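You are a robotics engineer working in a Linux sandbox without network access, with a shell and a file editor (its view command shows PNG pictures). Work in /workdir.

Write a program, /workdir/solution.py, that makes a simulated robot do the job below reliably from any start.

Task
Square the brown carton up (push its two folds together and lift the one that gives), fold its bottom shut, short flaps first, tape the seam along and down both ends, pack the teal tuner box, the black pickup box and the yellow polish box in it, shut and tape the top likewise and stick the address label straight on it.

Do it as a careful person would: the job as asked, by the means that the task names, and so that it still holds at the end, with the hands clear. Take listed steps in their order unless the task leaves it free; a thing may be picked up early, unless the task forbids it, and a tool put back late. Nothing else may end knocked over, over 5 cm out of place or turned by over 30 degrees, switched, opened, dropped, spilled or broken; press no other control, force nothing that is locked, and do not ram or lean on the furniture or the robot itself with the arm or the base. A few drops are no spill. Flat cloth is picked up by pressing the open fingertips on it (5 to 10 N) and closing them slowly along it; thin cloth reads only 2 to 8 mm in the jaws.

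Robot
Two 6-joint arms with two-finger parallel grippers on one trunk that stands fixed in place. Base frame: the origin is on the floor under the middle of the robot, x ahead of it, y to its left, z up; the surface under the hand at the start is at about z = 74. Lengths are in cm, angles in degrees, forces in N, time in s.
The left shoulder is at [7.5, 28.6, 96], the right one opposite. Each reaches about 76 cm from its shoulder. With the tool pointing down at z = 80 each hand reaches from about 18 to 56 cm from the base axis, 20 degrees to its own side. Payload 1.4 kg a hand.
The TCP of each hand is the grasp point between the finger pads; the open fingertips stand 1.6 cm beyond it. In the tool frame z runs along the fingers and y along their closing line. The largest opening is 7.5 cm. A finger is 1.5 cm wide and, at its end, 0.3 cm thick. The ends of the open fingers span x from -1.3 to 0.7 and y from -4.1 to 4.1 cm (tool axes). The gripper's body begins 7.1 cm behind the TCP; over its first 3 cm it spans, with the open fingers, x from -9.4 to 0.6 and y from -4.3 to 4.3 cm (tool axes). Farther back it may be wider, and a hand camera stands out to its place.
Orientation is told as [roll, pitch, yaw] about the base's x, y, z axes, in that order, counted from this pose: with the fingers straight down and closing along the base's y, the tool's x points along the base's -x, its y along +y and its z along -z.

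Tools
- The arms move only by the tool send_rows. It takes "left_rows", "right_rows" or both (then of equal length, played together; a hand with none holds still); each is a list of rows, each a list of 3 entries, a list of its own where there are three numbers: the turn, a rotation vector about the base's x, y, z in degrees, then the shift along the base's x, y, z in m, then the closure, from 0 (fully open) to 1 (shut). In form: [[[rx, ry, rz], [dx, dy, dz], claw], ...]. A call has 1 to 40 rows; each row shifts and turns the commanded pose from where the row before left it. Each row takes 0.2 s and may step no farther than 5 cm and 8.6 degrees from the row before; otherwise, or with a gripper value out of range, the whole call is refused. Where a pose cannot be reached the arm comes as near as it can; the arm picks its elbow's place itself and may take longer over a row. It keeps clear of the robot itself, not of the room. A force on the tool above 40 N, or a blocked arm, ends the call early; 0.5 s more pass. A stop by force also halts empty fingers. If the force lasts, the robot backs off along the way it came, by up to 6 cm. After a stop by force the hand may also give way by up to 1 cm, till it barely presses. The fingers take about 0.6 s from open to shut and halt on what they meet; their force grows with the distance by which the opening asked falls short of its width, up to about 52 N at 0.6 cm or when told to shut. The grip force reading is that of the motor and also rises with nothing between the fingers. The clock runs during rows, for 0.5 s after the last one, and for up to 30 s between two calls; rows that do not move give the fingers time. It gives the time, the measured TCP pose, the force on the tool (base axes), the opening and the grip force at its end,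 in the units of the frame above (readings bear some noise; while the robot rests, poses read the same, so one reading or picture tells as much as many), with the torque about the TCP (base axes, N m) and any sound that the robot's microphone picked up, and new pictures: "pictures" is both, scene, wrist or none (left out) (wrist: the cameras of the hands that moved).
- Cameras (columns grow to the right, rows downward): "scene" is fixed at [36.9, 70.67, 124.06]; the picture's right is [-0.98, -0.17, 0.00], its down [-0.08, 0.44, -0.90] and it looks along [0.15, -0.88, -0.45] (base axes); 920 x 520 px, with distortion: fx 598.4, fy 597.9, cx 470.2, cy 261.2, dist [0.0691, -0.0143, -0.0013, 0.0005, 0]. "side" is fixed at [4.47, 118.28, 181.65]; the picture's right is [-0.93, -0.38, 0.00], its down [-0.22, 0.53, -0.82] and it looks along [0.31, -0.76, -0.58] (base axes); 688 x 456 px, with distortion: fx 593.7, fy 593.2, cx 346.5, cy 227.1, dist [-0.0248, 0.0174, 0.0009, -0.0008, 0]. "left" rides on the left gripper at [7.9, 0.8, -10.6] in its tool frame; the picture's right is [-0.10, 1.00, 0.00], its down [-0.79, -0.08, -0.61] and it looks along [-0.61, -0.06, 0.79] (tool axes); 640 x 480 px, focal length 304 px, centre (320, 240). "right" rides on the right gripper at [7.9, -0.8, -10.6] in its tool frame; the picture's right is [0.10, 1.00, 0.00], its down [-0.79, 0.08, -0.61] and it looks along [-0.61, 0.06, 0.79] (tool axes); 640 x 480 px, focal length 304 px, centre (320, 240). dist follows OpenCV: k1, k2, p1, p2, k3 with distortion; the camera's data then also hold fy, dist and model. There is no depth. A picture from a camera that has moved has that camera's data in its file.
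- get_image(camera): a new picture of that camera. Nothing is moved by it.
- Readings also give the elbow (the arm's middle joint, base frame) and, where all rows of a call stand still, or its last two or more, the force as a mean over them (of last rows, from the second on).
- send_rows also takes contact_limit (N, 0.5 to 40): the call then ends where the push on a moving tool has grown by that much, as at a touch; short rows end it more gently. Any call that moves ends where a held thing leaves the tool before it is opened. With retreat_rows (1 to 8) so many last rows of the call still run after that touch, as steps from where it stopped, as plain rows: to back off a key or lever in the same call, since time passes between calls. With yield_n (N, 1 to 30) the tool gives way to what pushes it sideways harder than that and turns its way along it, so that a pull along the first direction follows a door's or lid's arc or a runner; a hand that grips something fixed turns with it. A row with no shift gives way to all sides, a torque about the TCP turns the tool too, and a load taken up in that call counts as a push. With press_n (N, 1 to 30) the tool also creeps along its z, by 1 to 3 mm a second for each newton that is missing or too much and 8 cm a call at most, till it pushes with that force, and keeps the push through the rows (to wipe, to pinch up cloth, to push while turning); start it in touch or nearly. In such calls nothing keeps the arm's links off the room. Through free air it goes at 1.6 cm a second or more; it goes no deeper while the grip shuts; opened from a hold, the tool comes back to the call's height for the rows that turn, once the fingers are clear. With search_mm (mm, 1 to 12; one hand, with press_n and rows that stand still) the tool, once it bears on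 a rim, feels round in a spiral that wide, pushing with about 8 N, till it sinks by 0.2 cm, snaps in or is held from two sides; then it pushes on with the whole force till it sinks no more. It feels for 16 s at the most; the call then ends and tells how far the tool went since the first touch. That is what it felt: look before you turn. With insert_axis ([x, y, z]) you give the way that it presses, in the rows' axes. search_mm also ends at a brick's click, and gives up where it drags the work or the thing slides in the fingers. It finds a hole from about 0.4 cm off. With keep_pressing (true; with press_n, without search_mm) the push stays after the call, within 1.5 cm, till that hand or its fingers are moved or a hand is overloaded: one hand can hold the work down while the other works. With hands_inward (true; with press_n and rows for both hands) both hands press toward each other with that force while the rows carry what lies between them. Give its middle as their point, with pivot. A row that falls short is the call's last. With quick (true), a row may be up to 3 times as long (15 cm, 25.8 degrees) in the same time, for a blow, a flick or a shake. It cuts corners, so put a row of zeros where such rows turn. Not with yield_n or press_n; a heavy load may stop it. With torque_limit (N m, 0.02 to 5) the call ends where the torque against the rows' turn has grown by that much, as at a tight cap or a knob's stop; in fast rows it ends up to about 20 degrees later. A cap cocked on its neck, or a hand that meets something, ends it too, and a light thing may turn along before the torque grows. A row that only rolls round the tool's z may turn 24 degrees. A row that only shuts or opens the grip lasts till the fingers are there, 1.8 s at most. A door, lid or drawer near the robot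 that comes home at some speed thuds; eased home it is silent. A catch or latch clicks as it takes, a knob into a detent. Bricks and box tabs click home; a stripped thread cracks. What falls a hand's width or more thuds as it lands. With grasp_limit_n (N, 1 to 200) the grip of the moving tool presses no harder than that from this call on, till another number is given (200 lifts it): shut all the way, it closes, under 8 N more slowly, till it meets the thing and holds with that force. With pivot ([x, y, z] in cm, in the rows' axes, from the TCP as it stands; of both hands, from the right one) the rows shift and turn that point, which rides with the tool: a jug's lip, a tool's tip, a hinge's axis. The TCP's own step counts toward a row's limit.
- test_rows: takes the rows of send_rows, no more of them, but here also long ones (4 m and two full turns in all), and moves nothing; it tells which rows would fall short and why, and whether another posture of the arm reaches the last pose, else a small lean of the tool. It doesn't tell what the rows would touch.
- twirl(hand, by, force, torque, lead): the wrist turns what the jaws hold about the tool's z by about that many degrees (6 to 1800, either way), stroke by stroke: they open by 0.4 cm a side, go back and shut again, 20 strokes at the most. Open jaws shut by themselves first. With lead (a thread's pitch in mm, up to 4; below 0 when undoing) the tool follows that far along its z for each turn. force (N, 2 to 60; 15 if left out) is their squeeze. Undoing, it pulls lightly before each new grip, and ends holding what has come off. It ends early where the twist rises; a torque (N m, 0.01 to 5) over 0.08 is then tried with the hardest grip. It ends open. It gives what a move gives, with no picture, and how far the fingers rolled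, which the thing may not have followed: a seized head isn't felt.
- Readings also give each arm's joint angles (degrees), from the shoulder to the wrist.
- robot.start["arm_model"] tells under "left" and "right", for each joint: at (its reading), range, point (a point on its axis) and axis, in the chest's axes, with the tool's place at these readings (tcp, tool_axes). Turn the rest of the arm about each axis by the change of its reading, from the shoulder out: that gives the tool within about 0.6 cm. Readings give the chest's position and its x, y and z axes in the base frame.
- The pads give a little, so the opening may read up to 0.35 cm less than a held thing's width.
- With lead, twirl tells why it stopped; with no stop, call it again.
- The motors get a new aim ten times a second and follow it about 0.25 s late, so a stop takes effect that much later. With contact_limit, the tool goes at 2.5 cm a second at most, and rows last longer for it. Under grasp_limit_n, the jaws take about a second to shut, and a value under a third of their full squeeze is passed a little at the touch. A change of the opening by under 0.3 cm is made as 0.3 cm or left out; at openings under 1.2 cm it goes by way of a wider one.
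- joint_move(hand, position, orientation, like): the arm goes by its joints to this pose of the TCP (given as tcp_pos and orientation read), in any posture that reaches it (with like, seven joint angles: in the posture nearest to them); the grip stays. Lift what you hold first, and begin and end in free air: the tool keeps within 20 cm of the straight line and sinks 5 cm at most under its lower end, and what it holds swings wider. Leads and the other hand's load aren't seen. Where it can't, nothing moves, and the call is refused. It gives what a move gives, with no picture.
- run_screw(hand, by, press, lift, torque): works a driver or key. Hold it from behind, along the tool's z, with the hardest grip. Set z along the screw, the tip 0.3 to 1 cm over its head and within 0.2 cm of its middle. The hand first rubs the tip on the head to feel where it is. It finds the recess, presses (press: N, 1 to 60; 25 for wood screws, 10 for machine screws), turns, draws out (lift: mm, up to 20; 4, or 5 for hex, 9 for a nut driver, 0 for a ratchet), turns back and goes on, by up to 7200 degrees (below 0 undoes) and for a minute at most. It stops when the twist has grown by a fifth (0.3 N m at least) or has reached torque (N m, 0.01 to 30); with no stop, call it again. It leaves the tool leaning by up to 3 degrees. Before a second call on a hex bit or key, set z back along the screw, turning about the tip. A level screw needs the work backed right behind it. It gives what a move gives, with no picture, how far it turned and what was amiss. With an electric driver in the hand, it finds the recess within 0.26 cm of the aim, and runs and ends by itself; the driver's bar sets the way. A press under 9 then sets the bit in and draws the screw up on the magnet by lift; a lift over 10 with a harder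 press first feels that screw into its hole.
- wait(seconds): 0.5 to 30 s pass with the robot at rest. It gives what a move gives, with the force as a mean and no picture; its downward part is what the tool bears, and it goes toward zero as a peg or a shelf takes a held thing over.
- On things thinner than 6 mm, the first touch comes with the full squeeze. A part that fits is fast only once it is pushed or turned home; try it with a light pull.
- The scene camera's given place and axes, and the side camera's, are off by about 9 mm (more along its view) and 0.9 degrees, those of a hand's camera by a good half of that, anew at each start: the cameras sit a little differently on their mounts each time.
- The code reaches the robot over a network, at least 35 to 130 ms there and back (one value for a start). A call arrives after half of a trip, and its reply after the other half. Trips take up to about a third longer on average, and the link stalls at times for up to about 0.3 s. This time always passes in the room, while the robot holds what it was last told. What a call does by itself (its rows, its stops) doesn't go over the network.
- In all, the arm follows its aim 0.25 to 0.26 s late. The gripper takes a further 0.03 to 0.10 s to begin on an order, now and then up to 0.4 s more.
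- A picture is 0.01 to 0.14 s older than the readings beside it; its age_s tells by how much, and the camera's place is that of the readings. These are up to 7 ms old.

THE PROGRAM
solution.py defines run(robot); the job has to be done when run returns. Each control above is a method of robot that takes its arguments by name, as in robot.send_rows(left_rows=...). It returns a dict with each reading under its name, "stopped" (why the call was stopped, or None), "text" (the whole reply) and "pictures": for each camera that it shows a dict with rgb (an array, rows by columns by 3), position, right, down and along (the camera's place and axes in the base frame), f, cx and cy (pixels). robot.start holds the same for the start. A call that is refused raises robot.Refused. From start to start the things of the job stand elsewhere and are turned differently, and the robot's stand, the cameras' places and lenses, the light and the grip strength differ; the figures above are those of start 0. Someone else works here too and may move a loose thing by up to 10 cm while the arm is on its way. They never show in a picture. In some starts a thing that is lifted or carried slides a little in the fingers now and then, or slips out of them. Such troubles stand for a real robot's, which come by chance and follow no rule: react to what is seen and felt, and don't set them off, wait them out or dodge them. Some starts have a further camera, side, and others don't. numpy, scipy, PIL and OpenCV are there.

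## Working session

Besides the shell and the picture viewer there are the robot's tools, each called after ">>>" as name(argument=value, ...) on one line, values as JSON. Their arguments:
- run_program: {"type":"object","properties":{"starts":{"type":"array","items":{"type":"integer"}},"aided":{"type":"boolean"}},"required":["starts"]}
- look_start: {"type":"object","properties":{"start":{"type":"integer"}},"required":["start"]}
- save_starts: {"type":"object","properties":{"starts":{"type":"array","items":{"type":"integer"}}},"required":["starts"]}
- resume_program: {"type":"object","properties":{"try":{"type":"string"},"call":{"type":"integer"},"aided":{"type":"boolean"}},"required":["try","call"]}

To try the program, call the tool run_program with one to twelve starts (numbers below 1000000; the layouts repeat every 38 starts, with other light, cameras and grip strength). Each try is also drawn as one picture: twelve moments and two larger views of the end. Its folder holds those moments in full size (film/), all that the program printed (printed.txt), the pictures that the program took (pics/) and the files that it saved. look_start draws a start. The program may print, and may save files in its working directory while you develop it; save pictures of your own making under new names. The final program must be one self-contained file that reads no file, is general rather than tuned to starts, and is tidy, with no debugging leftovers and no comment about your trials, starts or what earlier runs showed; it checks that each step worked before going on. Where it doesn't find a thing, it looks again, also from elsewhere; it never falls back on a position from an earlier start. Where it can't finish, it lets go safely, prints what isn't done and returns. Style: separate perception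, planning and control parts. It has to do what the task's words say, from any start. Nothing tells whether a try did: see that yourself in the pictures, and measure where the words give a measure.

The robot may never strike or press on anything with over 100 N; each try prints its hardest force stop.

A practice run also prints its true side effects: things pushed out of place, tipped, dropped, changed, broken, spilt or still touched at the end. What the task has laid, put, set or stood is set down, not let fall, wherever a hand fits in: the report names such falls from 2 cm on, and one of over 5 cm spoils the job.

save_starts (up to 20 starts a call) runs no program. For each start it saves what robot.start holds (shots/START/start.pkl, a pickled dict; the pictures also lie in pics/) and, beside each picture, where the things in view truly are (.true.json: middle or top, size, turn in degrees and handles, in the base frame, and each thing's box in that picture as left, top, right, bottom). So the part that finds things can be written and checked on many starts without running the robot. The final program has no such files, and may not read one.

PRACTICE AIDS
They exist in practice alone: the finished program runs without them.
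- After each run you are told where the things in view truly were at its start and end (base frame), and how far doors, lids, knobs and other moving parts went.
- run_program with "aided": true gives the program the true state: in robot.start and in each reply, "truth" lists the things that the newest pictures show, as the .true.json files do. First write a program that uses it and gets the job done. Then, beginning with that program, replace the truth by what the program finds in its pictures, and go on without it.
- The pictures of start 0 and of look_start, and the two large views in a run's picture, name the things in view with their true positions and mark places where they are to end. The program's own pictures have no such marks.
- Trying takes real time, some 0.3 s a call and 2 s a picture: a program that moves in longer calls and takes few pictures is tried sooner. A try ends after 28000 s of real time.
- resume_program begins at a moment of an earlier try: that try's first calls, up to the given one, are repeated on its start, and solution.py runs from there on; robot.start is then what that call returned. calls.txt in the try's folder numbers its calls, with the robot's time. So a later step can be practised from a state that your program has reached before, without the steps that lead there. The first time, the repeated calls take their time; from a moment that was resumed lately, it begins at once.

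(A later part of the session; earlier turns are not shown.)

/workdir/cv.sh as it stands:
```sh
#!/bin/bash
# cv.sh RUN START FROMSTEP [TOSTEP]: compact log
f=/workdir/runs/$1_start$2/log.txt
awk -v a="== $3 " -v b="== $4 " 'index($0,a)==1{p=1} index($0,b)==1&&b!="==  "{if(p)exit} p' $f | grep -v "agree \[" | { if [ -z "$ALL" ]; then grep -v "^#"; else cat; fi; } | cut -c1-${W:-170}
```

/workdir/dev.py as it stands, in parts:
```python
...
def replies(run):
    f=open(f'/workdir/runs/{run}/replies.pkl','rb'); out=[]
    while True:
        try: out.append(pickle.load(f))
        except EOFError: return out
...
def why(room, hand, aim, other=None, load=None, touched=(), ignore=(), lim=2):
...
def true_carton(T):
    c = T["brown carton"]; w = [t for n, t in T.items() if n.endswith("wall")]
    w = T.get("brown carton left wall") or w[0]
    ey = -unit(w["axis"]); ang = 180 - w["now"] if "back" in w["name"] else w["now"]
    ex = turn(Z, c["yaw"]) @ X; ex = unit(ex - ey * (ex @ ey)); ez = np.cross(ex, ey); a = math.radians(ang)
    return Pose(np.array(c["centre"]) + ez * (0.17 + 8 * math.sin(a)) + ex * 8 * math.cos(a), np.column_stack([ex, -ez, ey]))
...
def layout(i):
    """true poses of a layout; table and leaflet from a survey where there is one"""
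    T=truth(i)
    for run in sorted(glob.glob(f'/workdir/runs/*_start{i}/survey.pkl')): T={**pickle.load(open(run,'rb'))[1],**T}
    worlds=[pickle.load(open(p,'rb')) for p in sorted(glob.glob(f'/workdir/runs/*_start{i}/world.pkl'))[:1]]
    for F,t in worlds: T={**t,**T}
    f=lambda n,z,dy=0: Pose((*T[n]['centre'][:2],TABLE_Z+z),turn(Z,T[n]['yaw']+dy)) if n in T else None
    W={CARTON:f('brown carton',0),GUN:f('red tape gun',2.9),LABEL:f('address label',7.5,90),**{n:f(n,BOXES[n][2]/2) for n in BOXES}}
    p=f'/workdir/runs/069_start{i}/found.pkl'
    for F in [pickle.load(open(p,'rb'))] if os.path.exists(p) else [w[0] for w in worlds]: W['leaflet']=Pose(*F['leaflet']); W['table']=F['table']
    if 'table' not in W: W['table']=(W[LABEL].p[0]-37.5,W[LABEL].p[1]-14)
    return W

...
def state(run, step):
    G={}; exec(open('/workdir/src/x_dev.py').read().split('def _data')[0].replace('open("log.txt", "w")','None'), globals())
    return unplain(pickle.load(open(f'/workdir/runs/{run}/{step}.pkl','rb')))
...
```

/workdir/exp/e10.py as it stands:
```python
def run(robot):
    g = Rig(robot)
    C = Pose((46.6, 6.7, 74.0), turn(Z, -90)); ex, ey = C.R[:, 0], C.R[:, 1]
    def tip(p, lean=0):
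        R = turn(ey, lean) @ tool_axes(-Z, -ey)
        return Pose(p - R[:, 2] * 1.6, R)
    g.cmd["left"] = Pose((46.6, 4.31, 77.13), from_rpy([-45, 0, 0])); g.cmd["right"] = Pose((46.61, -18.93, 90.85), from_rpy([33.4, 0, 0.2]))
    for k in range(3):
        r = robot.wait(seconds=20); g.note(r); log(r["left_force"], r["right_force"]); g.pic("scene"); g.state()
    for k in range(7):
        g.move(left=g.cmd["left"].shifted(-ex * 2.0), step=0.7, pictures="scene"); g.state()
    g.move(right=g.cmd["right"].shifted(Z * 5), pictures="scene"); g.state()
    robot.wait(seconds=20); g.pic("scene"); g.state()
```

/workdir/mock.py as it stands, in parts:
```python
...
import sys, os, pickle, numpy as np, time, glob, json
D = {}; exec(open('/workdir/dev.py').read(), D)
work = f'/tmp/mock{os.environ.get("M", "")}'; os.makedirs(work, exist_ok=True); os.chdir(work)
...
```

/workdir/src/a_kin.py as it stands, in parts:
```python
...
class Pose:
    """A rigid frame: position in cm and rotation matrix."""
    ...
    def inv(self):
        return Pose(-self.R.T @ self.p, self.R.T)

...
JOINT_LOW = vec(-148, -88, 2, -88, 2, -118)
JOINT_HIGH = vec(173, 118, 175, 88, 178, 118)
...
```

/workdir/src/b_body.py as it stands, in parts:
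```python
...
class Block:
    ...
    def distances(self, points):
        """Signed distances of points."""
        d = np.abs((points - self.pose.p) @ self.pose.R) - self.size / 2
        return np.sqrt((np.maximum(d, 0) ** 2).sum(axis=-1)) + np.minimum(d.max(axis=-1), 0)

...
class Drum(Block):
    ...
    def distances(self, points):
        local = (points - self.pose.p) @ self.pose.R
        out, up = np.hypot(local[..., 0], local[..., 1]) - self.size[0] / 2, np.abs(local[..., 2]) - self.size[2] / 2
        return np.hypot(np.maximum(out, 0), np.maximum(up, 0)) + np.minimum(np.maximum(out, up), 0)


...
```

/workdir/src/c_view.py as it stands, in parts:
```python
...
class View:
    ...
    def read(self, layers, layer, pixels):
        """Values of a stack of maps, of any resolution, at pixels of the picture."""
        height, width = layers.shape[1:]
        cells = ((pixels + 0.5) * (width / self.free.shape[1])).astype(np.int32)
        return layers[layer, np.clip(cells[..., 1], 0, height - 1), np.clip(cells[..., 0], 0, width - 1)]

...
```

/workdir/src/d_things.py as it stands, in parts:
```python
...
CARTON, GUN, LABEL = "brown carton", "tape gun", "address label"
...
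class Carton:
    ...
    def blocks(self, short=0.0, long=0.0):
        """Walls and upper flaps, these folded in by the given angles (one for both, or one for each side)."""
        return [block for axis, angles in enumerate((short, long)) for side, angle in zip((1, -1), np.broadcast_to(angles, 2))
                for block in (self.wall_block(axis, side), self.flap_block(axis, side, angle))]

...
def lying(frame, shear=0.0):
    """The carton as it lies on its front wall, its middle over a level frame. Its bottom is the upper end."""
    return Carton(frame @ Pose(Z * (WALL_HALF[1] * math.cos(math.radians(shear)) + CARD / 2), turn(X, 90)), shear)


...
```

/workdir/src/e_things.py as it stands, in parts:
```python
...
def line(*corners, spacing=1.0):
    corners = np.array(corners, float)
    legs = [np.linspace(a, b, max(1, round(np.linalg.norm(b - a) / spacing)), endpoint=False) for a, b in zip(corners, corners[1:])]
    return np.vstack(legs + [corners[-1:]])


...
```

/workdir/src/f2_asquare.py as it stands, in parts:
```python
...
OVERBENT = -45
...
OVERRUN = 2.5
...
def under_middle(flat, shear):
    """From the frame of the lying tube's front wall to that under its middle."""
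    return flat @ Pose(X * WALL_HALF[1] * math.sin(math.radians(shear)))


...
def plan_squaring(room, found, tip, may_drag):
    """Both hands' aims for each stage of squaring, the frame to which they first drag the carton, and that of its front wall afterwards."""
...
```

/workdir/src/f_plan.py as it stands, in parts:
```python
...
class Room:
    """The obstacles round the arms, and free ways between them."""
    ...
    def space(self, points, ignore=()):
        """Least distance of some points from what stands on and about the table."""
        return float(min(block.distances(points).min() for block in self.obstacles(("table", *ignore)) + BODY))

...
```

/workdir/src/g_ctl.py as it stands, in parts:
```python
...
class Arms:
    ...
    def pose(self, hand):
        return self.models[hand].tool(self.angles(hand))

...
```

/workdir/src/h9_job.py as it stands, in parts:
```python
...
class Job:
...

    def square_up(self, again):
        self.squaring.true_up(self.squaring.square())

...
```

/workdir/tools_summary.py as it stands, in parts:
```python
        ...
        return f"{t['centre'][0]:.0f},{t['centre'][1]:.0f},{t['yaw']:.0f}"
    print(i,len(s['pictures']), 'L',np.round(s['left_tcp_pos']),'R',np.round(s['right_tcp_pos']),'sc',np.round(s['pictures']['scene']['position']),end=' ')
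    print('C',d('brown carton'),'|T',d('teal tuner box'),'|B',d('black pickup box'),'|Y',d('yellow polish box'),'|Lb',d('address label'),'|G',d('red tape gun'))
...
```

```bash
cd /workdir; cat > /tmp/a.py <<'E'
exec(open('/workdir/dev.py').read())
S=state('091_start40','square_up')
room=Room(); room.blocks=S['room']['blocks']
found=S['eyes']['places'][CARTON]
print(found.p,found.yaw, 'offset',S['offset'])
for n,b in room.blocks.items(): print(n,[(k.pose.p.round(1),round(k.pose.yaw),k.size.round(1)) for k in b][:4])
st,flat,after=plan_squaring(room,found,0.9,True)
print(flat.p,after.p, flat.inv()(after.p))
slide=flat.inv()(after.p)[0]-OVERRUN
tube = lying(under_middle(flat @ Pose(X * slide), OVERBENT), OVERBENT).blocks()
corners = np.vstack([line(*block.corners()[[0, 3, 7, 4, 0]]) for block in tube])
print('space',room.space(corners,[CARTON]))
for ang in (32,45,57,70,90):
  for s in (0,1,2,3,4,6):
    tube = lying(under_middle(flat @ Pose(X * s), 90-ang), 90-ang).blocks()
    corners = np.vstack([line(*block.corners()[[0, 3, 7, 4, 0]]) for block in tube])
    print(ang,s,{n:round(min(b.distances(corners).min() for b in bs),1) for n,bs in room.blocks.items() if n not in (CARTON,'table')})
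for k,a in enumerate(st['left']['raise']): print(a.place, why(room,'left',a,ignore=[CARTON,'table']), why(room,'right',st['right']['raise'][k],ignore=[CARTON,'table']))
for n,r,T in replies('091_start40'):
    if 60<=n<=67: print(n, T['brown carton']['centre'],T['brown carton']['yaw'],T['brown carton'].get('tilt'), r['left_force'], r['right_force'], T['red tape gun']['centre'])
E
python3 /tmp/a.py
```

```text
[44.8 11.3 74. ] -72.28732537276713 offset [0.1 0.2 0. ]
table [(array([60.,  0., 54.]), 0, array([200., 200.,  40.]))]
surroundings [(array([ 50., -65., 100.]), 0, array([200.,  40., 200.])), (array([60.8, 92.8, 74. ]), 0, array([ 66., 100.,   8.])), (array([79. ,  3. , 85.7]), -2, array([ 6.4, 42. , 30. ])), (array([71.3, 92.8, 85.7]), 0, array([  6., 100.,  30.]))]
brown carton [(array([47.2,  3.7, 74.6]), -72, array([38. , 26.4,  1.2]))]
tape gun [(array([56.1, 35. , 76.7]), 5, array([10.8, 10.8,  5.4])), (array([64.6, 31.3, 76.7]), 5, array([7.2, 5.4, 5.4])), (array([54.8, 31.5, 74.5]), 5, array([12.,  5.,  1.])), (array([44. , 31.3, 76.9]), 5, array([13. ,  2.1,  3. ]))]
address label [(array([ 72.4, -27.2,  77.7]), 14, array([10.8, 11.6,  7.4])), (array([ 69.7, -27.9,  77.8]), 14, array([11.4,  7.6,  7.5]))]
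teal tuner box [(array([ 53.9, -23.5,  76. ]), 0, array([11. ,  5.5,  4. ]))]
black pickup box [(array([ 32.5, -31.8,  75.8]), 95, array([11.5,  5. ,  3.5]))]
yellow polish box [(array([ 51. , -33.4,  75.8]), 102, array([8.5, 4. , 3.5]))]
[44.8 11.3 74. ] [48.   1.3 74. ] [10.5 -0.   0. ]
space 5.120099149127028
32 0 {'surroundings': np.float64(7.1), 'tape gun': np.float64(2.9), 'address label': np.float64(14.0), 'teal tuner box': np.float64(8.2), 'black pickup box': np.float64(12.2), 'yellow polish box': np.float64(16.2)}
32 1 {'surroundings': np.float64(6.8), 'tape gun': np.float64(3.9), 'address label': np.float64(13.0), 'teal tuner box': np.float64(7.4), 'black pickup box': np.float64(11.7), 'yellow polish box': np.float64(15.2)}
32 2 {'surroundings': np.float64(6.5), 'tape gun': np.float64(4.9), 'address label': np.float64(12.0), 'teal tuner box': np.float64(6.7), 'black pickup box': np.float64(11.1), 'yellow polish box': np.float64(14.3)}
32 3 {'surroundings': np.float64(6.3), 'tape gun': np.float64(5.8), 'address label': np.float64(11.1), 'teal tuner box': np.float64(6.1), 'black pickup box': np.float64(10.7), 'yellow polish box': np.float64(13.4)}
32 4 {'surroundings': np.float64(6.0), 'tape gun': np.float64(6.8), 'address label': np.float64(10.1), 'teal tuner box': np.float64(5.5), 'black pickup box': np.float64(10.3), 'yellow polish box': np.float64(12.4)}
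32 6 {'surroundings': np.float64(5.4), 'tape gun': np.float64(8.8), 'address label': np.float64(8.1), 'teal tuner box': np.float64(4.5), 'black pickup box': np.float64(9.7), 'yellow polish box': np.float64(10.7)}
45 0 {'surroundings': np.float64(8.0), 'tape gun': np.float64(2.9), 'address label': np.float64(16.8), 'teal tuner box': np.float64(11.8), 'black pickup box': np.float64(15.0), 'yellow polish box': np.float64(19.3)}
45 1 {'surroundings': np.float64(7.7), 'tape gun': np.float64(3.9), 'address label': np.float64(15.8), 'teal tuner box': np.float64(11.0), 'black pickup box': np.float64(14.4), 'yellow polish box': np.float64(18.4)}
45 2 {'surroundings': np.float64(7.4), 'tape gun': np.float64(4.9), 'address label': np.float64(14.9), 'teal tuner box': np.float64(10.3), 'black pickup box': np.float64(13.8), 'yellow polish box': np.float64(17.5)}
45 3 {'surroundings': np.float64(7.0), 'tape gun': np.float64(5.8), 'address label': np.float64(13.9), 'teal tuner box': np.float64(9.6), 'black pickup box': np.float64(13.2), 'yellow polish box': np.float64(16.6)}
45 4 {'surroundings': np.float64(6.7), 'tape gun': np.float64(6.8), 'address label': np.float64(13.0), 'teal tuner box': np.float64(8.9), 'black pickup box': np.float64(12.7), 'yellow polish box': np.float64(15.7)}
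45 6 {'surroundings': np.float64(6.0), 'tape gun': np.float64(8.8), 'address label': np.float64(11.1), 'teal tuner box': np.float64(7.5), 'black pickup box': np.float64(11.6), 'yellow polish box': np.float64(14.1)}
57 0 {'surroundings': np.float64(8.0), 'tape gun': np.float64(2.9), 'address label': np.float64(20.0), 'teal tuner box': np.float64(15.0), 'black pickup box': np.float64(17.8), 'yellow polish box': np.float64(22.6)}
57 1 {'surroundings': np.float64(7.7), 'tape gun': np.float64(3.9), 'address label': np.float64(19.0), 'teal tuner box': np.float64(14.2), 'black pickup box': np.float64(17.1), 'yellow polish box': np.float64(21.7)}
57 2 {'surroundings': np.float64(7.4), 'tape gun': np.float64(4.9), 'address label': np.float64(18.1), 'teal tuner box': np.float64(13.4), 'black pickup box': np.float64(16.3), 'yellow polish box': np.float64(20.8)}
57 3 {'surroundings': np.float64(7.0), 'tape gun': np.float64(5.8), 'address label': np.float64(17.2), 'teal tuner box': np.float64(12.5), 'black pickup box': np.float64(15.6), 'yellow polish box': np.float64(19.9)}
57 4 {'surroundings': np.float64(6.7), 'tape gun': np.float64(6.8), 'address label': np.float64(16.2), 'teal tuner box': np.float64(11.7), 'black pickup box': np.float64(14.9), 'yellow polish box': np.float64(19.1)}
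57 6 {'surroundings': np.float64(6.0), 'tape gun': np.float64(8.8), 'address label': np.float64(14.4), 'teal tuner box': np.float64(10.0), 'black pickup box': np.float64(13.5), 'yellow polish box': np.float64(17.4)}
70 0 {'surroundings': np.float64(8.0), 'tape gun': np.float64(2.9), 'address label': np.float64(23.6), 'teal tuner box': np.float64(17.9), 'black pickup box': np.float64(20.3), 'yellow polish box': np.float64(26.1)}
70 1 {'surroundings': np.float64(7.7), 'tape gun': np.float64(3.9), 'address label': np.float64(22.7), 'teal tuner box': np.float64(16.9), 'black pickup box': np.float64(19.5), 'yellow polish box': np.float64(25.2)}
70 2 {'surroundings': np.float64(7.4), 'tape gun': np.float64(4.9), 'address label': np.float64(21.8), 'teal tuner box': np.float64(16.0), 'black pickup box': np.float64(18.6), 'yellow polish box': np.float64(24.3)}
70 3 {'surroundings': np.float64(7.0), 'tape gun': np.float64(5.8), 'address label': np.float64(20.8), 'teal tuner box': np.float64(15.1), 'black pickup box': np.float64(17.8), 'yellow polish box': np.float64(23.3)}
70 4 {'surroundings': np.float64(6.7), 'tape gun': np.float64(6.8), 'address label': np.float64(19.9), 'teal tuner box': np.float64(14.1), 'black pickup box': np.float64(17.0), 'yellow polish box': np.float64(22.4)}
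70 6 {'surroundings': np.float64(6.0), 'tape gun': np.float64(8.8), 'address label': np.float64(18.1), 'teal tuner box': np.float64(12.3), 'black pickup box': np.float64(15.3), 'yellow polish box': np.float64(20.5)}
90 0 {'surroundings': np.float64(8.0), 'tape gun': np.float64(2.9), 'address label': np.float64(27.8), 'teal tuner box': np.float64(20.4), 'black pickup box': np.float64(22.5), 'yellow polish box': np.float64(28.9)}
90 1 {'surroundings': np.float64(7.7), 'tape gun': np.float64(3.9), 'address label': np.float64(26.8), 'teal tuner box': np.float64(19.4), 'black pickup box': np.float64(21.6), 'yellow polish box': np.float64(27.9)}
90 2 {'surroundings': np.float64(7.4), 'tape gun': np.float64(4.9), 'address label': np.float64(25.8), 'teal tuner box': np.float64(18.4), 'black pickup box': np.float64(20.7), 'yellow polish box': np.float64(26.9)}
90 3 {'surroundings': np.float64(7.0), 'tape gun': np.float64(5.8), 'address label': np.float64(24.8), 'teal tuner box': np.float64(17.4), 'black pickup box': np.float64(19.8), 'yellow polish box': np.float64(25.9)}
90 4 {'surroundings': np.float64(6.7), 'tape gun': np.float64(6.8), 'address label': np.float64(23.8), 'teal tuner box': np.float64(16.4), 'black pickup box': np.float64(18.9), 'yellow polish box': np.float64(24.9)}
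90 6 {'surroundings': np.float64(6.0), 'tape gun': np.float64(8.8), 'address label': np.float64(21.8), 'teal tuner box': np.float64(14.4), 'black pickup box': np.float64(17.1), 'yellow polish box': np.float64(22.9)}
[41.3 22.1 74. ] {'tape g3': (0.9, 247)} {'q': [22, 56, 44, 67, 73, 4]}
[41.3 22.1 74.7] {'tape g3': (1.5, 247)} {'q': [26, 59, 34, 73, 74, 8]}
[41.3 22.1 75.3] {'tape g3': (1.8, 247)} {}
[42.2 19.4 75.3] {} {}
[43.1 16.6 75.3] {} {}
[43.8 14.5 75. ] {} {}
[43.8 14.5 74.7] {} {}
60 [44.7, 11.1, 74.2] -72.0 0 [0.6, 0.6, -2.5] [1.7, 0.3, 0.1] [52.5, 33.5, 76.9]
61 [44.6, 11.6, 74.2] -72.0 0 [-1.8, 4.1, 14.1] [-4.7, -6.4, 0.3] [52.5, 33.5, 76.9]
62 [44.4, 12.2, 74.2] -73.0 0 [-4.9, 8.3, 19.3] [8.9, -7.4, 2.6] [52.5, 33.5, 76.9]
64 [45.1, 9.3, 74.5] -71.0 1 [-0.4, -0.8, 0.6] [-6.2, -3.3, -2.2] [52.5, 33.5, 76.9]
65 [46.5, 6.2, 74.2] -73.0 0 [1.5, 0.4, -1.4] [-4.5, -3.4, -1.3] [52.5, 33.5, 76.9]
66 [46.5, 6.2, 74.2] -73.0 0 [0.7, 0.4, -1.9] [-3.9, -3.0, 0.0] [52.5, 33.5, 76.9]
67 [46.5, 6.2, 74.2] -73.0 0 [0.5, 1.1, -1.4] [3.3, 2.0, 1.1] [52.5, 33.5, 76.9]
```

```bash
cd /workdir; cat exp/e45.py; echo ------; cat exp/e41.py; echo -----; cat exp/all.py; cat b.sh build.sh; cat src/h4_packing.py
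```

```text
TRIES = 1
def run(robot):
    spy, job = rig(robot, "086_start14/turn_over"); hooks(spy, job); job.eyes.frame = job.eyes.carton.ground
    play(spy, job, "turn_over pack fold2 tape2 label tidy_up")
------
ALL = "look_round square_up stand_up fold tape turn_over pack fold2 tape2 label tidy_up"
DETAIL = False
def hooks(spy, job):
    watch(Squaring, "spread", lambda s, r: (log("   spread", r), spy.state()))
    watch_fn("plan_clamp", lambda r, t, *a: log("   clamp", *[np.round(10 * unit(a[3].push) @ a[3].pose.R) for a in r[0].values()], "->", r[1].pose.p[:2], round(r[1].pose.yaw), "cpu", t))
    watch_fn("plan_shift", lambda r, t, room, c, places: log("   shift", r[0], c.pose.p[:2], round(c.pose.yaw), "->", r[2].pose.p[:2], round(r[2].pose.yaw), "tool z", r[1]["about"][0].pose.R[:, 2], "cpu", t))
    watch_fn("plan_standing_up", lambda r, t, room, c, goal: log("   rear", r[0], c.pose.p[:2], round(c.pose.yaw + 180), "->", r[2].pose.p[:2], round(r[2].pose.yaw), "tool z", r[1]["about"][0].pose.R[:, 2], "cpu", t))
    watch_fn("plan_swing", lambda r, t, *a: log("   swing", r[1](ROLL)[:2], round(r[1].yaw), "cpu", t))
    watch_fn("plan_work_place", lambda r, t, *a: log("   bench", r.p[:2], round(r.yaw), "cpu", t))
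    for name in ("span", "far_flap", "near_flap", "hold_down"):
        watch(Folding, name, lambda s, r, *a, name=name: (log("   after", name, *[s.arms.miss(h) for h in SIDE]), spy.state()))
    watch(Taping, "stroke", lambda s, r, aims, **k: (log("   stroke miss", s.eyes.carton.pose.R.T @ s.arms.miss("left"), "R", s.eyes.carton.pose.R.T @ s.arms.miss("right"), "felt", s.eyes.carton.pose.R.T @ s.arms.felt("left")), spy.state() if DETAIL else 0))
    watch(Packing, "put_in", lambda s, r, name, aims: name in spy.truth and log("   in carton", name, s.eyes.carton.pose.inv()(spy.truth[name]["centre"] + spy.offset), spy.truth[name].get("tilt")))
    def label(s, r, *a):
        spy.get_image(camera="scene"); t = spy.truth.get("address label"); K = s.eyes.carton.pose
        if t: log("   label", K.inv()(t["centre"] + spy.offset), wrap(t["yaw"] + 90 - K.yaw, 180), t.get("tilt"))
    for name in ("peel", "lay", "press"): watch(Labelling, name, label)
-----
def run(robot):
    spy, job = rig(robot); hooks(spy, job); play(spy, job, ALL)
#!/bin/bash
cd /workdir; ./build.sh src/a_kin.py src/b_body.py src/c_calib.py src/c_view.py src/d_things.py src/e_fit.py src/e_things.py src/f_plan.py src/f2_*.py src/g_ctl.py src/g_eyes.py src/h[0-9]_*.py src/x_dev.py "$@"
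#!/bin/bash
# build.sh files... -> solution.py
cd /workdir; cat "$@" > solution.py; python3 -m py_compile solution.py


# ---------------------------------------------------------------- control: the boxes and the label

BOX_GRIP = 25.0
LABEL_GAP = (0.01, 0.14)


class Packing(Skill):
    """Puts the boxes into the carton with the right hand."""

    way_out = way_back = ()

    def pack(self, name):
        """Takes a box from the table into the carton, unless it is there."""
        eyes, left = self.eyes, self.arms.posture("left")
        for attempt in range(10):
            if name not in eyes.places:
                return
            task = plan_berths(self.room, eyes.carton, name, left), name, eyes.places[name], left
            plan = plan_packing(self.room, *task)
            if not plan and attempt < 6 and self.nudge(name, plan_nudge(self.room, eyes.table, *task)):
                continue
            plan = plan or plan_packing(self.room, *task, least=0.1)
            if not plan:
                raise Trouble(f"the hand has no room to take the {name}")
            grasp, pick, berth = plan
            self.way_back = pick
            try:
                if self.pick_up(name, grasp, pick):
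                    self.put_in(name, berth)
            except Halted:
                self.recover(name)
        raise Trouble(f"the hand does not get the {name} into the carton")

    def nudge(self, name, plan):
        """Slides a box out of a tight place, if there is a plan for that."""
        if plan:
            stages, there = plan
            self.arms.travel("right", stages["above"][0])
            if self.eyes.stays(name, "right"):
                for stage, pace in DRAG_PACES:
                    self.arms.move({"right": stages[stage]}, pace)
                self.eyes.note(name, there)
                self.eyes.refresh(name, "right")
        return bool(plan)

    def holds(self, name):
        return -0.6 < self.arms.gap("right") - BOXES[name][1] < 0.9

    def pick_up(self, name, grasp, aims):
        arms = self.arms
        arms.travel("right", aims[0])
        if not self.eyes.stays(name, "right"):
            return False
        arms.move({"right": aims[1]}, 1.2)
        arms.settle("right")
        arms.grip("right", 0.0, grasp_limit_n=BOX_GRIP)
        if not self.holds(name):
            self.let_go(aims)
            return False
        self.room.blocks.pop(name)
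        arms.load["right"] = placed(box_balls(BOXES[name]), grasp.inv())
        arms.move({"right": aims[2].changed(gap=0.0)}, 1.5)
        return True

    def let_go(self, pick):
        self.arms.unload("right")
        self.arms.move({"right": pick[1]}, rest=2)
        self.arms.move({"right": pick[0]}, 1.5)

    def put_in(self, name, aims):
        arms, down = self.arms, [aim.changed(gap=0.0) for aim in aims[:5]]
        arms.travel("right", down[0])
        self.way_out = aims[2::-1]
        for aim in down[:4]:
            arms.move({"right": aim}, 1.5)
            if not self.holds(name) or np.linalg.norm(arms.miss("right")) > 1.2:
                raise Halted(f"the {name} does not go into the carton")
            arms.settle("right", within=0.25)
        arms.move({"right": down[4].changed(push=-Z * 3)}, 0.5)
        arms.unload("right")
        self.eyes.forget(name)
        arms.grip("right", aims[5].gap + 0.2)
        arms.move({"right": aims[5:]}, 1.5)
        self.way_out = ()

    def back_out(self):
        """Draws the hand out of the carton by the way that it went in, and sets a box that it still holds back on the table."""
        arms = self.arms
        for aim in self.way_out:
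            if aim.place[2] > arms.place("right")[2]:
                arms.move({"right": aim.changed(gap=None)}, 1.2)
        self.way_out = ()
        if arms.load["right"] is not None and arms.gap("right") > 3:
            arms.travel("right", self.way_back[2].changed(gap=0.0))
            arms.move({"right": self.way_back[1].changed(gap=0.0)}, 1.0)
            self.let_go(self.way_back)

    def recover(self, name):
        """Finds the box and the carton again after a mishap. A box that was lost over the carton's opening lies in it."""
        arms, eyes = self.arms, self.eyes
        if arms.gap("right") < 1.0:
            arms.unload("right")
        lost = arms.load["right"] is None and name not in self.room.blocks
        if lost and eyes.carton.hull(40).distances(arms.pose("right").p) < -2.5:
            eyes.forget(name)
        if not self.way_out:
            arms.come_off("right")
        self.back_out()
        if name in eyes.places:
            eyes.locate(name, [eyes.look_at("right", eyes.places[name].p, 26)])
        eyes.standing(UPRIGHT)


class Labelling(Skill):
    """Peels the label off its feeder with the right hand and sticks it on the carton with both."""

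    def peel(self):
        """Takes the label by its free end; jaws that meet nothing, or the feeder's lip, try again farther in or out."""
        arms, eyes, deeper = self.arms, self.eyes, 0.0
        for _ in range(7):
            style, aims, spot = plan_label(self.room, eyes.carton, eyes.places[LABEL] @ Pose(X * deeper), arms.posture("left"))
            arms.travel("right", aims[0])
            if not eyes.stays(LABEL, "right"):
                continue
            arms.settle("right")
            arms.move({"right": aims[1]}, 0.8)
            arms.settle("right")
            arms.grip("right", 0.0, grasp_limit_n=FULL_GRIP)
            if not self.holds():
                deeper += 0.6 if arms.gap("right") < LABEL_GAP[0] else -0.8
                arms.move({"right": aims[1]}, rest=2)
                arms.move({"right": aims[0]}, 1.0)
                continue
            arms.move({"right": aims[2]}, 0.5)
            arms.move({"right": aims[3]}, 0.8)
            if not self.holds():
                raise Trouble("it has slipped out of the jaws")
            arms.load["right"] = placed(LABEL_BALLS, label_grasp(20, *style).inv())
            return style, spot
        raise Trouble("the hand does not get hold of it")

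    def holds(self):
        return LABEL_GAP[0] < self.arms.gap("right") < LABEL_GAP[1]

    def lay(self, style, spot):
        arms = self.arms
        lay, dabs = plan_laying(self.room, self.eyes.carton, spot, style)
        arms.travel("right", lay[0])
        arms.settle("right")
        arms.load["right"] = None
        arms.move({"right": lay[1:4]}, 0.8)
        arms.travel("left", dabs[0].away(Z * 2))
        arms.settle("left")
        arms.move({"left": dabs[:5]}, 0.8)
        arms.move({"right": lay[4]}, rest=2)
        arms.move({"right": lay[5]}, 0.6)
        arms.move({"right": lay[6], "left": dabs[5]}, 1.5)
        arms.travel("right", REST["right"])

    def press(self, spot):
        arms = self.arms
        dabs = self.room.choose("left", dab_options(spot, sum(DAB_ROWS, [])), arms.posture("right"), ignore=[CARTON])
        arms.travel("left", dabs[0].away(Z))
        arms.settle("left")
        arms.move({"left": dabs + [dabs[-1].away(Z * 4)]}, 0.8)
```

```bash
cd /workdir; ALL=1 W=210 ./cv.sh 091 39 pack fold2 | head -75
```

```text
== pack from call 203 cpu 55 MB 271
#204 t440 l [ 30.9  31.8 102.8] F3 g0.0 w 89.0 
#205 t450 r [ 43.5 -37.4  81. ] F2 g7.17 w 89.0 
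   note teal tuner box [ 42.9 -36.4] 110 err [ 0.1 -0.2] 0.6
   note teal tuner box [ 42.8 -36.2] 110 err [0. 0.] 0.6
#207 t452 r [ 43.3 -37.4  76.1] F2 g7.17 w 89.0 
#208 t453 r [ 43.3 -37.4  75.9] F1 g7.17 w 89.0 
#209 t455 r [ 43.3 -37.4  75.8] F2 g5.49 w 89.0 
#210 t456 r [ 42.9 -37.4  82.6] F5 g5.49 w 89.0 
#211 t461 r [45.   1.8 96. ] F6 g5.49 w 89.0 
#212 t462 r [45.   1.8 96. ] F5 g5.49 w 89.0 
#213 t463 r [45.4  2.  96.2] F6 g5.49 w 89.0 
#214 t465 r [47.1  3.2 88.3] F3 g5.49 w 89.0 
#215 t467 r [44.4  2.  85.5] F5 g5.49 w 89.0 stopped in row 5 (right hand): the force on the tool passed its limit at 40 N (the readings are from after the stop); the commanded pose is now the measured one stop
#216 t469 r [47.9  3.7 88.7] F3 g5.49 w 89.0 
#217 t471 r [46.3  2.4 96.3] F4 g5.49 w 89.0 
#218 t476 r [ 44.2 -36.3  83.4] F1 g5.49 w 89.0 
#219 t478 r [ 44.2 -36.4  76.4] F0 g5.49 w 89.0 
#220 t479 r [ 44.3 -36.6  76.4] F2 g7.2 w 89.0 
#221 t481 r [ 44.4 -36.6  81.5] F2 g7.2 w 89.0 
#222 t483 r [ 39.3 -37.   86.4] F4 g7.2 w 89.0 
#223 t484 r [ 38.1 -37.7  85.9] F4 g7.2 w 89.0 
   note teal tuner box [ 43.7 -35.4] 111 err [ 0.  -0.1] -0.0
#225 t487 l [38.3  7.3 98.6] F3 g0.0 w 89.0 
#227 t489 r [ 37.7 -13.1  95.1] F1 g7.2 w 89.0 
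   SEEN [43.4 -1.  79.3] 39.1 shear 0 [-3  3  0  0] agree 0.17 views 2 cpu 0.84
   TRUE [43.5 -1.1 79.2] 38.0 up 0 wall 89.0 B [90, 90, 90, 90] T [-1, 5, 1, 0]
#229 t499 r [ 44.3 -36.6  80.9] F2 g7.2 w 89.0 
   note teal tuner box [ 43.7 -35.5] 111 err [-0.  -0.2] 0.2
   note teal tuner box [ 43.7 -35.4] 111 err [ 0.  -0.1] -0.0
#231 t501 r [ 44.2 -36.6  75.9] F2 g7.2 w 89.0 
#232 t502 r [ 44.1 -36.6  75.8] F1 g7.2 w 89.0 
#233 t504 r [ 44.2 -36.5  75.8] F2 g5.49 w 89.0 
#234 t506 r [ 43.9 -36.5  82.5] F5 g5.49 w 89.0 
#235 t510 r [45.6  1.  96.3] F7 g5.49 w 89.0 
#236 t511 r [45.5  1.  96.2] F7 g5.49 w 89.0 
#237 t512 r [45.6  1.  96.2] F9 g5.49 w 89.0 
#238 t516 r [ 43.9 -36.3  82.6] F1 g5.49 w 89.0 
#239 t518 r [ 43.9 -36.4  75.9] F1 g5.49 w 89.0 
#240 t520 r [ 44.1 -36.5  75.9] F3 g7.2 w 89.0 
#241 t521 r [ 44.1 -36.5  80.9] F2 g7.2 w 89.0 
#242 t524 r [ 38.9 -36.9  85.8] F2 g7.2 w 89.0 
   note teal tuner box [ 43.5 -35.2] 111 err [-0.1  0. ] -0.0
#244 t525 l [38.   7.4 98.5] F5 g0.0 w 89.0 
#246 t528 r [ 37.4 -13.1  95.2] F1 g7.2 w 89.0 
   SEEN [43.3 -1.  79.3] 39.7 shear 0 [0 3 0 0] agree 0.14 views 2 cpu 0.77
   TRUE [43.5 -1.1 79.2] 38.0 up 0 wall 89.0 B [90, 90, 90, 90] T [-1, 5, 1, 0]
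#248 t536 r [ 43.9 -36.2  80.9] F2 g7.2 w 89.0 
   note teal tuner box [ 43.5 -35.5] 111 err [-0.1 -0.2] -0.3
   note teal tuner box [ 43.5 -35.2] 111 err [-0.1  0. ] -0.0
#250 t538 r [ 44.  -36.3  76. ] F1 g7.2 w 89.0 
#251 t539 r [ 43.9 -36.3  75.7] F1 g7.2 w 89.0 
#252 t541 r [ 43.8 -36.4  75.6] F2 g5.49 w 89.0 
#253 t543 r [ 43.6 -36.2  82.4] F6 g5.49 w 89.0 
#254 t548 r [45.3  0.8 96. ] F8 g5.49 w 89.0 
#255 t549 r [45.3  0.8 96. ] F8 g5.49 w 89.0 
#256 t549 r [45.3  0.8 96. ] F9 g5.49 w 89.0 
#257 t555 r [ 43.7 -36.2  82.8] F2 g5.49 w 89.0 
#258 t557 r [ 43.7 -36.1  75.8] F2 g5.49 w 89.0 
#259 t558 r [ 43.8 -36.1  75.8] F2 g7.2 w 89.0 
#260 t560 r [ 43.8 -36.2  80.8] F1 g7.2 w 89.0 
#261 t562 r [ 38.6 -36.8  86. ] F2 g7.2 w 89.0 
   note teal tuner box [ 43.2 -35. ] 112 err [0.  0.1] 0.7
#263 t563 l [37.9  7.5 98.5] F2 g0.0 w 89.0 
#265 t566 r [ 37.3 -13.1  95.1] F1 g7.2 w 89.0 
   SEEN [43.3 -1.  79.3] 39.3 shear 0 [0 3 0 0] agree 0.16 views 2 cpu 0.5
   TRUE [43.5 -1.1 79.2] 38.0 up 0 wall 89.0 B [90, 90, 90, 90] T [-1, 5, 1, 0]
#267 t573 r [ 43.6 -36.   80.8] F2 g7.2 w 89.0 
   note teal tuner box [ 43.3 -35.3] 111 err [ 0.1 -0.3] -0.3
   note teal tuner box [ 43.2 -35. ] 112 err [0.  0.1] 0.7
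#269 t575 r [ 43.7 -36.   75.9] F2 g7.2 w 89.0 
#270 t576 r [ 43.6 -36.   75.7] F1 g7.2 w 89.0 
#271 t578 r [ 43.7 -36.1  75.8] F3 g5.49 w 89.0 
#272 t579 r [ 43.4 -36.1  82.6] F5 g5.49 w 89.0 
#273 t584 r [45.   0.7 96. ] F11 g5.49 w 89.0 
```

```bash
cd /workdir; cat src/f2_boxes.py | sed -n 1,125p; cat > /tmp/a.py <<'E'
exec(open('/workdir/dev.py').read())
print(JOINT_LOW,JOINT_HIGH)
for n,r,T in replies('091_start39'):
    if n in (210,211,212,213,214,215,216,217,235,236,237,254,273): print(n, r['right_joint angles'], r['right_force'], r['right_wrist_torque'], r['right_elbow'], r['left_tcp_pos'], r['text'][-100:].replace('\n',' | '))
E
python3 /tmp/a.py; ls runs/091_start39/film
```

```text
# ---------------------------------------------------------------- planning: the boxes and the label

BERTHS = {"teal tuner box": (4.2, 0.0, (14, 17, 20)), "black pickup box": (-4.5, 0.0, (17, 20)),
          "yellow polish box": (-3.8, 3.5, (6, 11, 14))}
FLOOR = 2 * CARD - SHUT_HEIGHT
BOX_PLAY = 1.7


def box_grasps(size):
    """Poses of the tool in a box's frame, with its jaws across the box and its fingers leaning from the camera's side."""
    for lean, along in itertools.product((10, 16, 22, 30, 38), (0, -1.5, 1.5)):
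        yield abs(lean - 20) / 100 + abs(along) / 8, Pose((along, 0, size[2] / 2 - 1.1), tool_axes(turn(Y, -lean) @ -Z, -X))


def berth_options(carton, name, grasp):
    """Ways to lower a box into the carton and to draw the open hand out. The hand leans away from the near wall."""
    (across, height, rolls), size = BERTHS[name], BOXES[name]
    side = np.sign(across)
    for along, roll, rise in itertools.product((1.5, 3, 4.2, 0), rolls, (0, 10, 20)):
        edge = vec(along, across - side * size[1] / 2, FLOOR + height)
        berth = Pose((along, across, FLOOR + height + size[2] / 2)).turned(X, side * roll, edge)
        over = Pose((along / 2, across / 3, OPEN_HEIGHT + size[2] / 2 + 2), turn(Y, -rise))
        rim = Pose((along, across / 3, OPEN_HEIGHT - 4), turn(Y, -rise / 2))
        clear = berth.shifted(vec(0, -side * 0.4, 5.2 - 0.8 * height))
        way = [Aim(carton.pose @ pose @ grasp, gap=size[1]) for pose in (over, rim, clear, berth.toward(clear, 0.3), berth)]
        yield rise / 100 + roll / 60, way + [aim.changed(gap=size[1] + 1.2) for aim in way[::-1]]


def plan_berths(room, carton, name, other):
    """The grasps by which the right hand can lower a box into the carton, with its ease, a penalty and its aims for each."""
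    berths = []
    for penalty, grasp in box_grasps(BOXES[name]):
        ease, aims = room.rank("right", berth_options(carton, name, grasp), other, ignore=[CARTON], touched=[carton.blocks()] * 10,
                               least=0.6, enough=1.4)
        if aims:
            berths.append((ease, penalty + 1.4 - ease, grasp, aims))
    return sorted(berths, key=lambda berth: berth[1])


def pick_options(box, grasp, rolls):
    """Ways to come down round a box; the hand may roll a little against it."""
    for half, roll in itertools.product((0, 180), rolls):
        pose = box.pose @ Pose((0, 0, abs(roll) / 40), turn(Z, half) @ turn(X, roll)) @ grasp
        around = Aim(pose, gap=min(FULL_GAP, box.size[1] + BOX_PLAY + abs(roll) / 20))
        yield abs(roll) / 12, [around.away(pose.R @ grasp.R.T @ Z * 5), around, around.changed(gap=box.size[1]).away(Z * 7)]


def plan_packing(room, berths, name, pose, other, least=0.9):
    """A grasp on a box, and the right hand's aims that pick it up and that put it into the carton; or None."""
    box, rolls = Block(pose, BOXES[name]), (0, -10, 10, -20, 20)[:1 if least > 0.5 else 5]
    beside = [block for near in BOXES if near != name for block in room.blocks.get(near, ())]
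    best, plan = -math.inf, None
    for _, penalty, grasp, berth in (berth for berth in berths if berth[0] >= least):
        ease, pick = room.rank("right", pick_options(box, grasp, rolls), other, ignore=(*BOXES, "table"), touched=[beside] * 3,
                               least=max(least, best + penalty), enough=1.4)
        if pick:
            best, plan = ease - penalty, (grasp, pick, berth)
    return plan


def nudge_options(box, there):
    """Ways to slide a box to another pose; the fingertips press behind its middle, lest it tip."""
    back = Pose(unit(box.pose.p - there.p) * 0.6 + Z * box.size[2] / 2)
    for lean, twist in itertools.product((12, 22, 32, 42, 50), range(0, 360, 20)):
        axes = turn(Z, twist) @ turn(Y, -lean) @ TOOL_DOWN
        yield lean / 60 + abs(axes[1, 1]) / 2, drag_stages(back @ box.pose, back @ there, axes, 1.6)


def plan_nudge(room, table, berths, name, pose, other):
    """The right hand's aims that slide a box to where it has room to take it, and the box's pose there; or None."""
    box, ends = Block(pose, BOXES[name]), []
    rims = outline(box)
    for distance, heading in itertools.product((3, 6, 9), range(0, 360, 45)):
        shift = pose.R @ turn(Z, heading) @ X * distance
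        now, *later = (room.space(rims + shift * share, [name]) for share in (0, 0.3, 0.6, 1))
        if min(later) > min(1.0, now - 0.1) and table.distances(rims + shift - Z * 10).max() < 0:
            ends.append((distance / 3 - min(later[-1], 3) / 2, pose.shifted(shift)))
    for _, there in sorted(ends, key=lambda end: end[0]):
        if plan_packing(room, berths, name, there, other, 1.25):
            stages = room.rank("right", nudge_options(box, there), other, ignore=(name, "table"), least=0.4, enough=2.0)[1]
            if stages:
                return stages, there
    return None


def box_balls(size):
    return np.array([(x * (size[0] / 2 - 1.6), y * (size[1] / 2 - 1.6), 0, size[2] / 2 + 0.3) for x in np.linspace(-1, 1, 4) for y in (-1, 1)])


LABEL_HOLD = vec(-LABEL_SIZE[0] / 2 + 0.5, 0.0, 0.0)
PAD = vec(0.0, 0.0, 0.6)


def label_grasp(pitch, camera, swing=0):
    """The tool's pose in the label's frame, whose x leads from the free end along it. The jaws stand one over the other."""
    axes = turn(Y, pitch) @ turn(Z, swing) @ tool_axes(X, camera * Y)
    return Pose(LABEL_HOLD - axes @ PAD, axes)


def peel_options(label, camera, swing):
    """Ways to take the label by its free end and draw it off the feeder."""
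    for pitch in (10, 20, 30):
        around = Aim(label @ label_grasp(pitch, camera, swing), point=PAD, gap=2.4)
        along, held = label.R[:, 0], around.changed(gap=0.0)
        yield pitch / 40, [around.away(-around.pose.R[:, 2] * 4), around, held.away(Z * 1.5 - along * 2), held.away(Z * 8 - along * 6)]


def lay_options(spot, camera, swing):
    """Ways to lower the label on a spot, far end first, and to draw the jaws off it."""
    reach = LABEL_SIZE[0] / 2 - LABEL_HOLD[0] - 0.1
    for pitch in (24, 30, 36):
        aims = []
        for height, share in ((9.5, 0.0), (6.0, 0.0), (3.5, 0.3), (2.8 * math.sin(math.radians(pitch)) + 0.3, 1.0)):
            back = reach - math.sqrt(reach ** 2 - min(height, 6.0) ** 2)
            aims.append(Aim(spot @ label_grasp(20 + share * (pitch - 20), camera, swing).shifted(vec(back, 0, height)), point=PAD, gap=0.0))
        ajar = aims[-1].changed(gap=1.0)
        yield pitch / 60, aims + [ajar, ajar.away(spot.R @ vec(-3, 0, 0.6)), ajar.away(spot.R @ vec(-6, 0, 5))]


def dab_options(spot, places, force=7.0):
    """Ways for the shut left hand to press on places of a spot, three aims for each."""
    for lean, azimuth, twist in itertools.product((10, 20, 30), range(-90, 91, 30), range(0, 360, 45)):
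        axes = spot.R @ turn(Z, azimuth) @ turn(Y, lean) @ turn(Z, twist) @ TOOL_DOWN
[-148.  -88.    2.  -88.    2. -118.] [173. 118. 175.  88. 178. 118.]
210 [-0.1, 22.4, 0.0, 114.6, 30.2, 124.5, 63.4] [-2.5, 0.1, -4.1] [-0.1, -0.1, -0.03] [18.01, -30.0, 120.41] [30.46, 31.54, 104.0] ] | chest position: [0.01, 0.0, 96.01] | chest axes: [[1.0, 0.0, 0.0], [0.0, 1.0, 0.0], [0.0, 0.0, 1.0]]
211 [38.6, 25.9, 0.0, 79.3, 38.5, 88.9, -1.2] [-4.2, -1.4, -3.8] [0.01, 0.01, 0.01] [16.6, -21.61, 119.79] [30.46, 31.54, 104.0] ] | chest position: [0.01, 0.0, 96.01] | chest axes: [[1.0, 0.0, 0.0], [0.0, 1.0, 0.0], [0.0, 0.0, 1.0]]
212 [38.6, 25.9, 0.0, 79.3, 38.5, 88.9, -1.2] [-3.0, -2.3, -3.2] [-0.03, 0.01, -0.04] [16.6, -21.61, 119.79] [30.46, 31.54, 104.0] ] | chest position: [0.01, 0.0, 96.01] | chest axes: [[1.0, 0.0, 0.0], [0.0, 1.0, 0.0], [0.0, 0.0, 1.0]]
213 [38.4, 26.1, 0.0, 78.9, 37.9, 88.9, -1.2] [-4.2, -1.9, -3.5] [0.02, 0.01, 0.0] [16.7, -21.51, 119.69] [30.46, 31.54, 104.0] ] | chest position: [0.01, 0.0, 96.01] | chest axes: [[1.0, 0.0, 0.0], [0.0, 1.0, 0.0], [0.0, 0.0, 1.0]]
214 [38.4, 33.5, 0.0, 85.9, 23.4, 89.0, -1.2] [1.9, 2.0, -1.3] [-0.04, 0.06, 0.03] [19.01, -19.72, 118.02] [30.46, 31.54, 104.0] ] | chest position: [0.01, 0.0, 96.01] | chest axes: [[1.0, 0.0, 0.0], [0.0, 1.0, 0.0], [0.0, 0.0, 1.0]]
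215 [34.7, 34.0, 0.0, 90.1, 24.3, 77.4, 5.1] [2.2, -0.4, 4.1] [-0.86, 0.93, 0.19] [19.82, -20.5, 117.91] [30.46, 31.53, 104.0] its limit at 40 N (the readings are from after the stop); the commanded pose is now the measured one
216 [38.3, 33.5, 0.0, 86.2, 20.6, 88.8, -2.4] [2.0, 1.5, -1.0] [0.02, 0.06, -0.06] [19.01, -19.71, 117.98] [30.46, 31.53, 104.0] chest axes: [[1.0, 0.0, 0.0], [0.0, 1.0, 0.0], [0.0, 0.0, 1.0]] | stops so far: 1, the hardest at 40 N
217 [38.4, 26.2, 0.0, 79.6, 34.8, 89.3, -2.6] [-0.2, -0.4, -3.9] [0.08, -0.01, -0.01] [16.7, -21.5, 119.71] [30.46, 31.53, 104.0] chest axes: [[1.0, 0.0, 0.0], [0.0, 1.0, 0.0], [0.0, 0.0, 1.0]] | stops so far: 1, the hardest at 40 N
235 [37.9, 25.0, 0.0, 80.3, 37.6, 90.5, -0.5] [6.2, -3.5, -0.2] [0.61, 0.47, -0.24] [16.4, -21.89, 119.91] [36.77, 8.96, 100.05] chest axes: [[1.0, 0.0, 0.0], [0.0, 1.0, 0.0], [0.0, 0.0, 1.0]] | stops so far: 1, the hardest at 40 N
236 [38.0, 25.0, 0.0, 80.4, 37.6, 90.5, -0.5] [5.9, -3.9, -0.2] [0.55, 0.45, -0.29] [16.4, -21.89, 119.91] [36.77, 8.96, 100.04] chest axes: [[1.0, 0.0, 0.0], [0.0, 1.0, 0.0], [0.0, 0.0, 1.0]] | stops so far: 1, the hardest at 40 N
237 [38.0, 25.1, 0.0, 80.3, 37.7, 90.8, -0.5] [2.1, -7.0, -4.6] [0.58, 0.39, -0.25] [16.4, -21.89, 119.91] [36.76, 8.97, 100.04] chest axes: [[1.0, 0.0, 0.0], [0.0, 1.0, 0.0], [0.0, 0.0, 1.0]] | stops so far: 1, the hardest at 40 N
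254 [37.9, 33.2, 0.0, 65.0, 53.3, 89.9, -1.8] [1.0, -7.9, -2.7] [0.61, 0.4, -0.26] [19.0, -19.9, 118.1] [36.47, 9.05, 100.04] chest axes: [[1.0, 0.0, 0.0], [0.0, 1.0, 0.0], [0.0, 0.0, 1.0]] | stops so far: 1, the hardest at 40 N
273 [37.8, 33.0, 0.0, 65.2, 53.9, 89.5, -1.8] [-1.3, -9.5, -4.4] [0.76, 0.22, -0.18] [18.89, -19.93, 118.1] [36.91, 9.21, 100.05] chest axes: [[1.0, 0.0, 0.0], [0.0, 1.0, 0.0], [0.0, 0.0, 1.0]] | stops so far: 1, the hardest at 40 N
00_0s.png
01_52s.png
02_140s.png
03_235s.png
04_325s.png
05_501s.png
06_782s.png
07_958s.png
08_1187s.png
09_1444s.png
10_1608s.png
11_1718s.png
```

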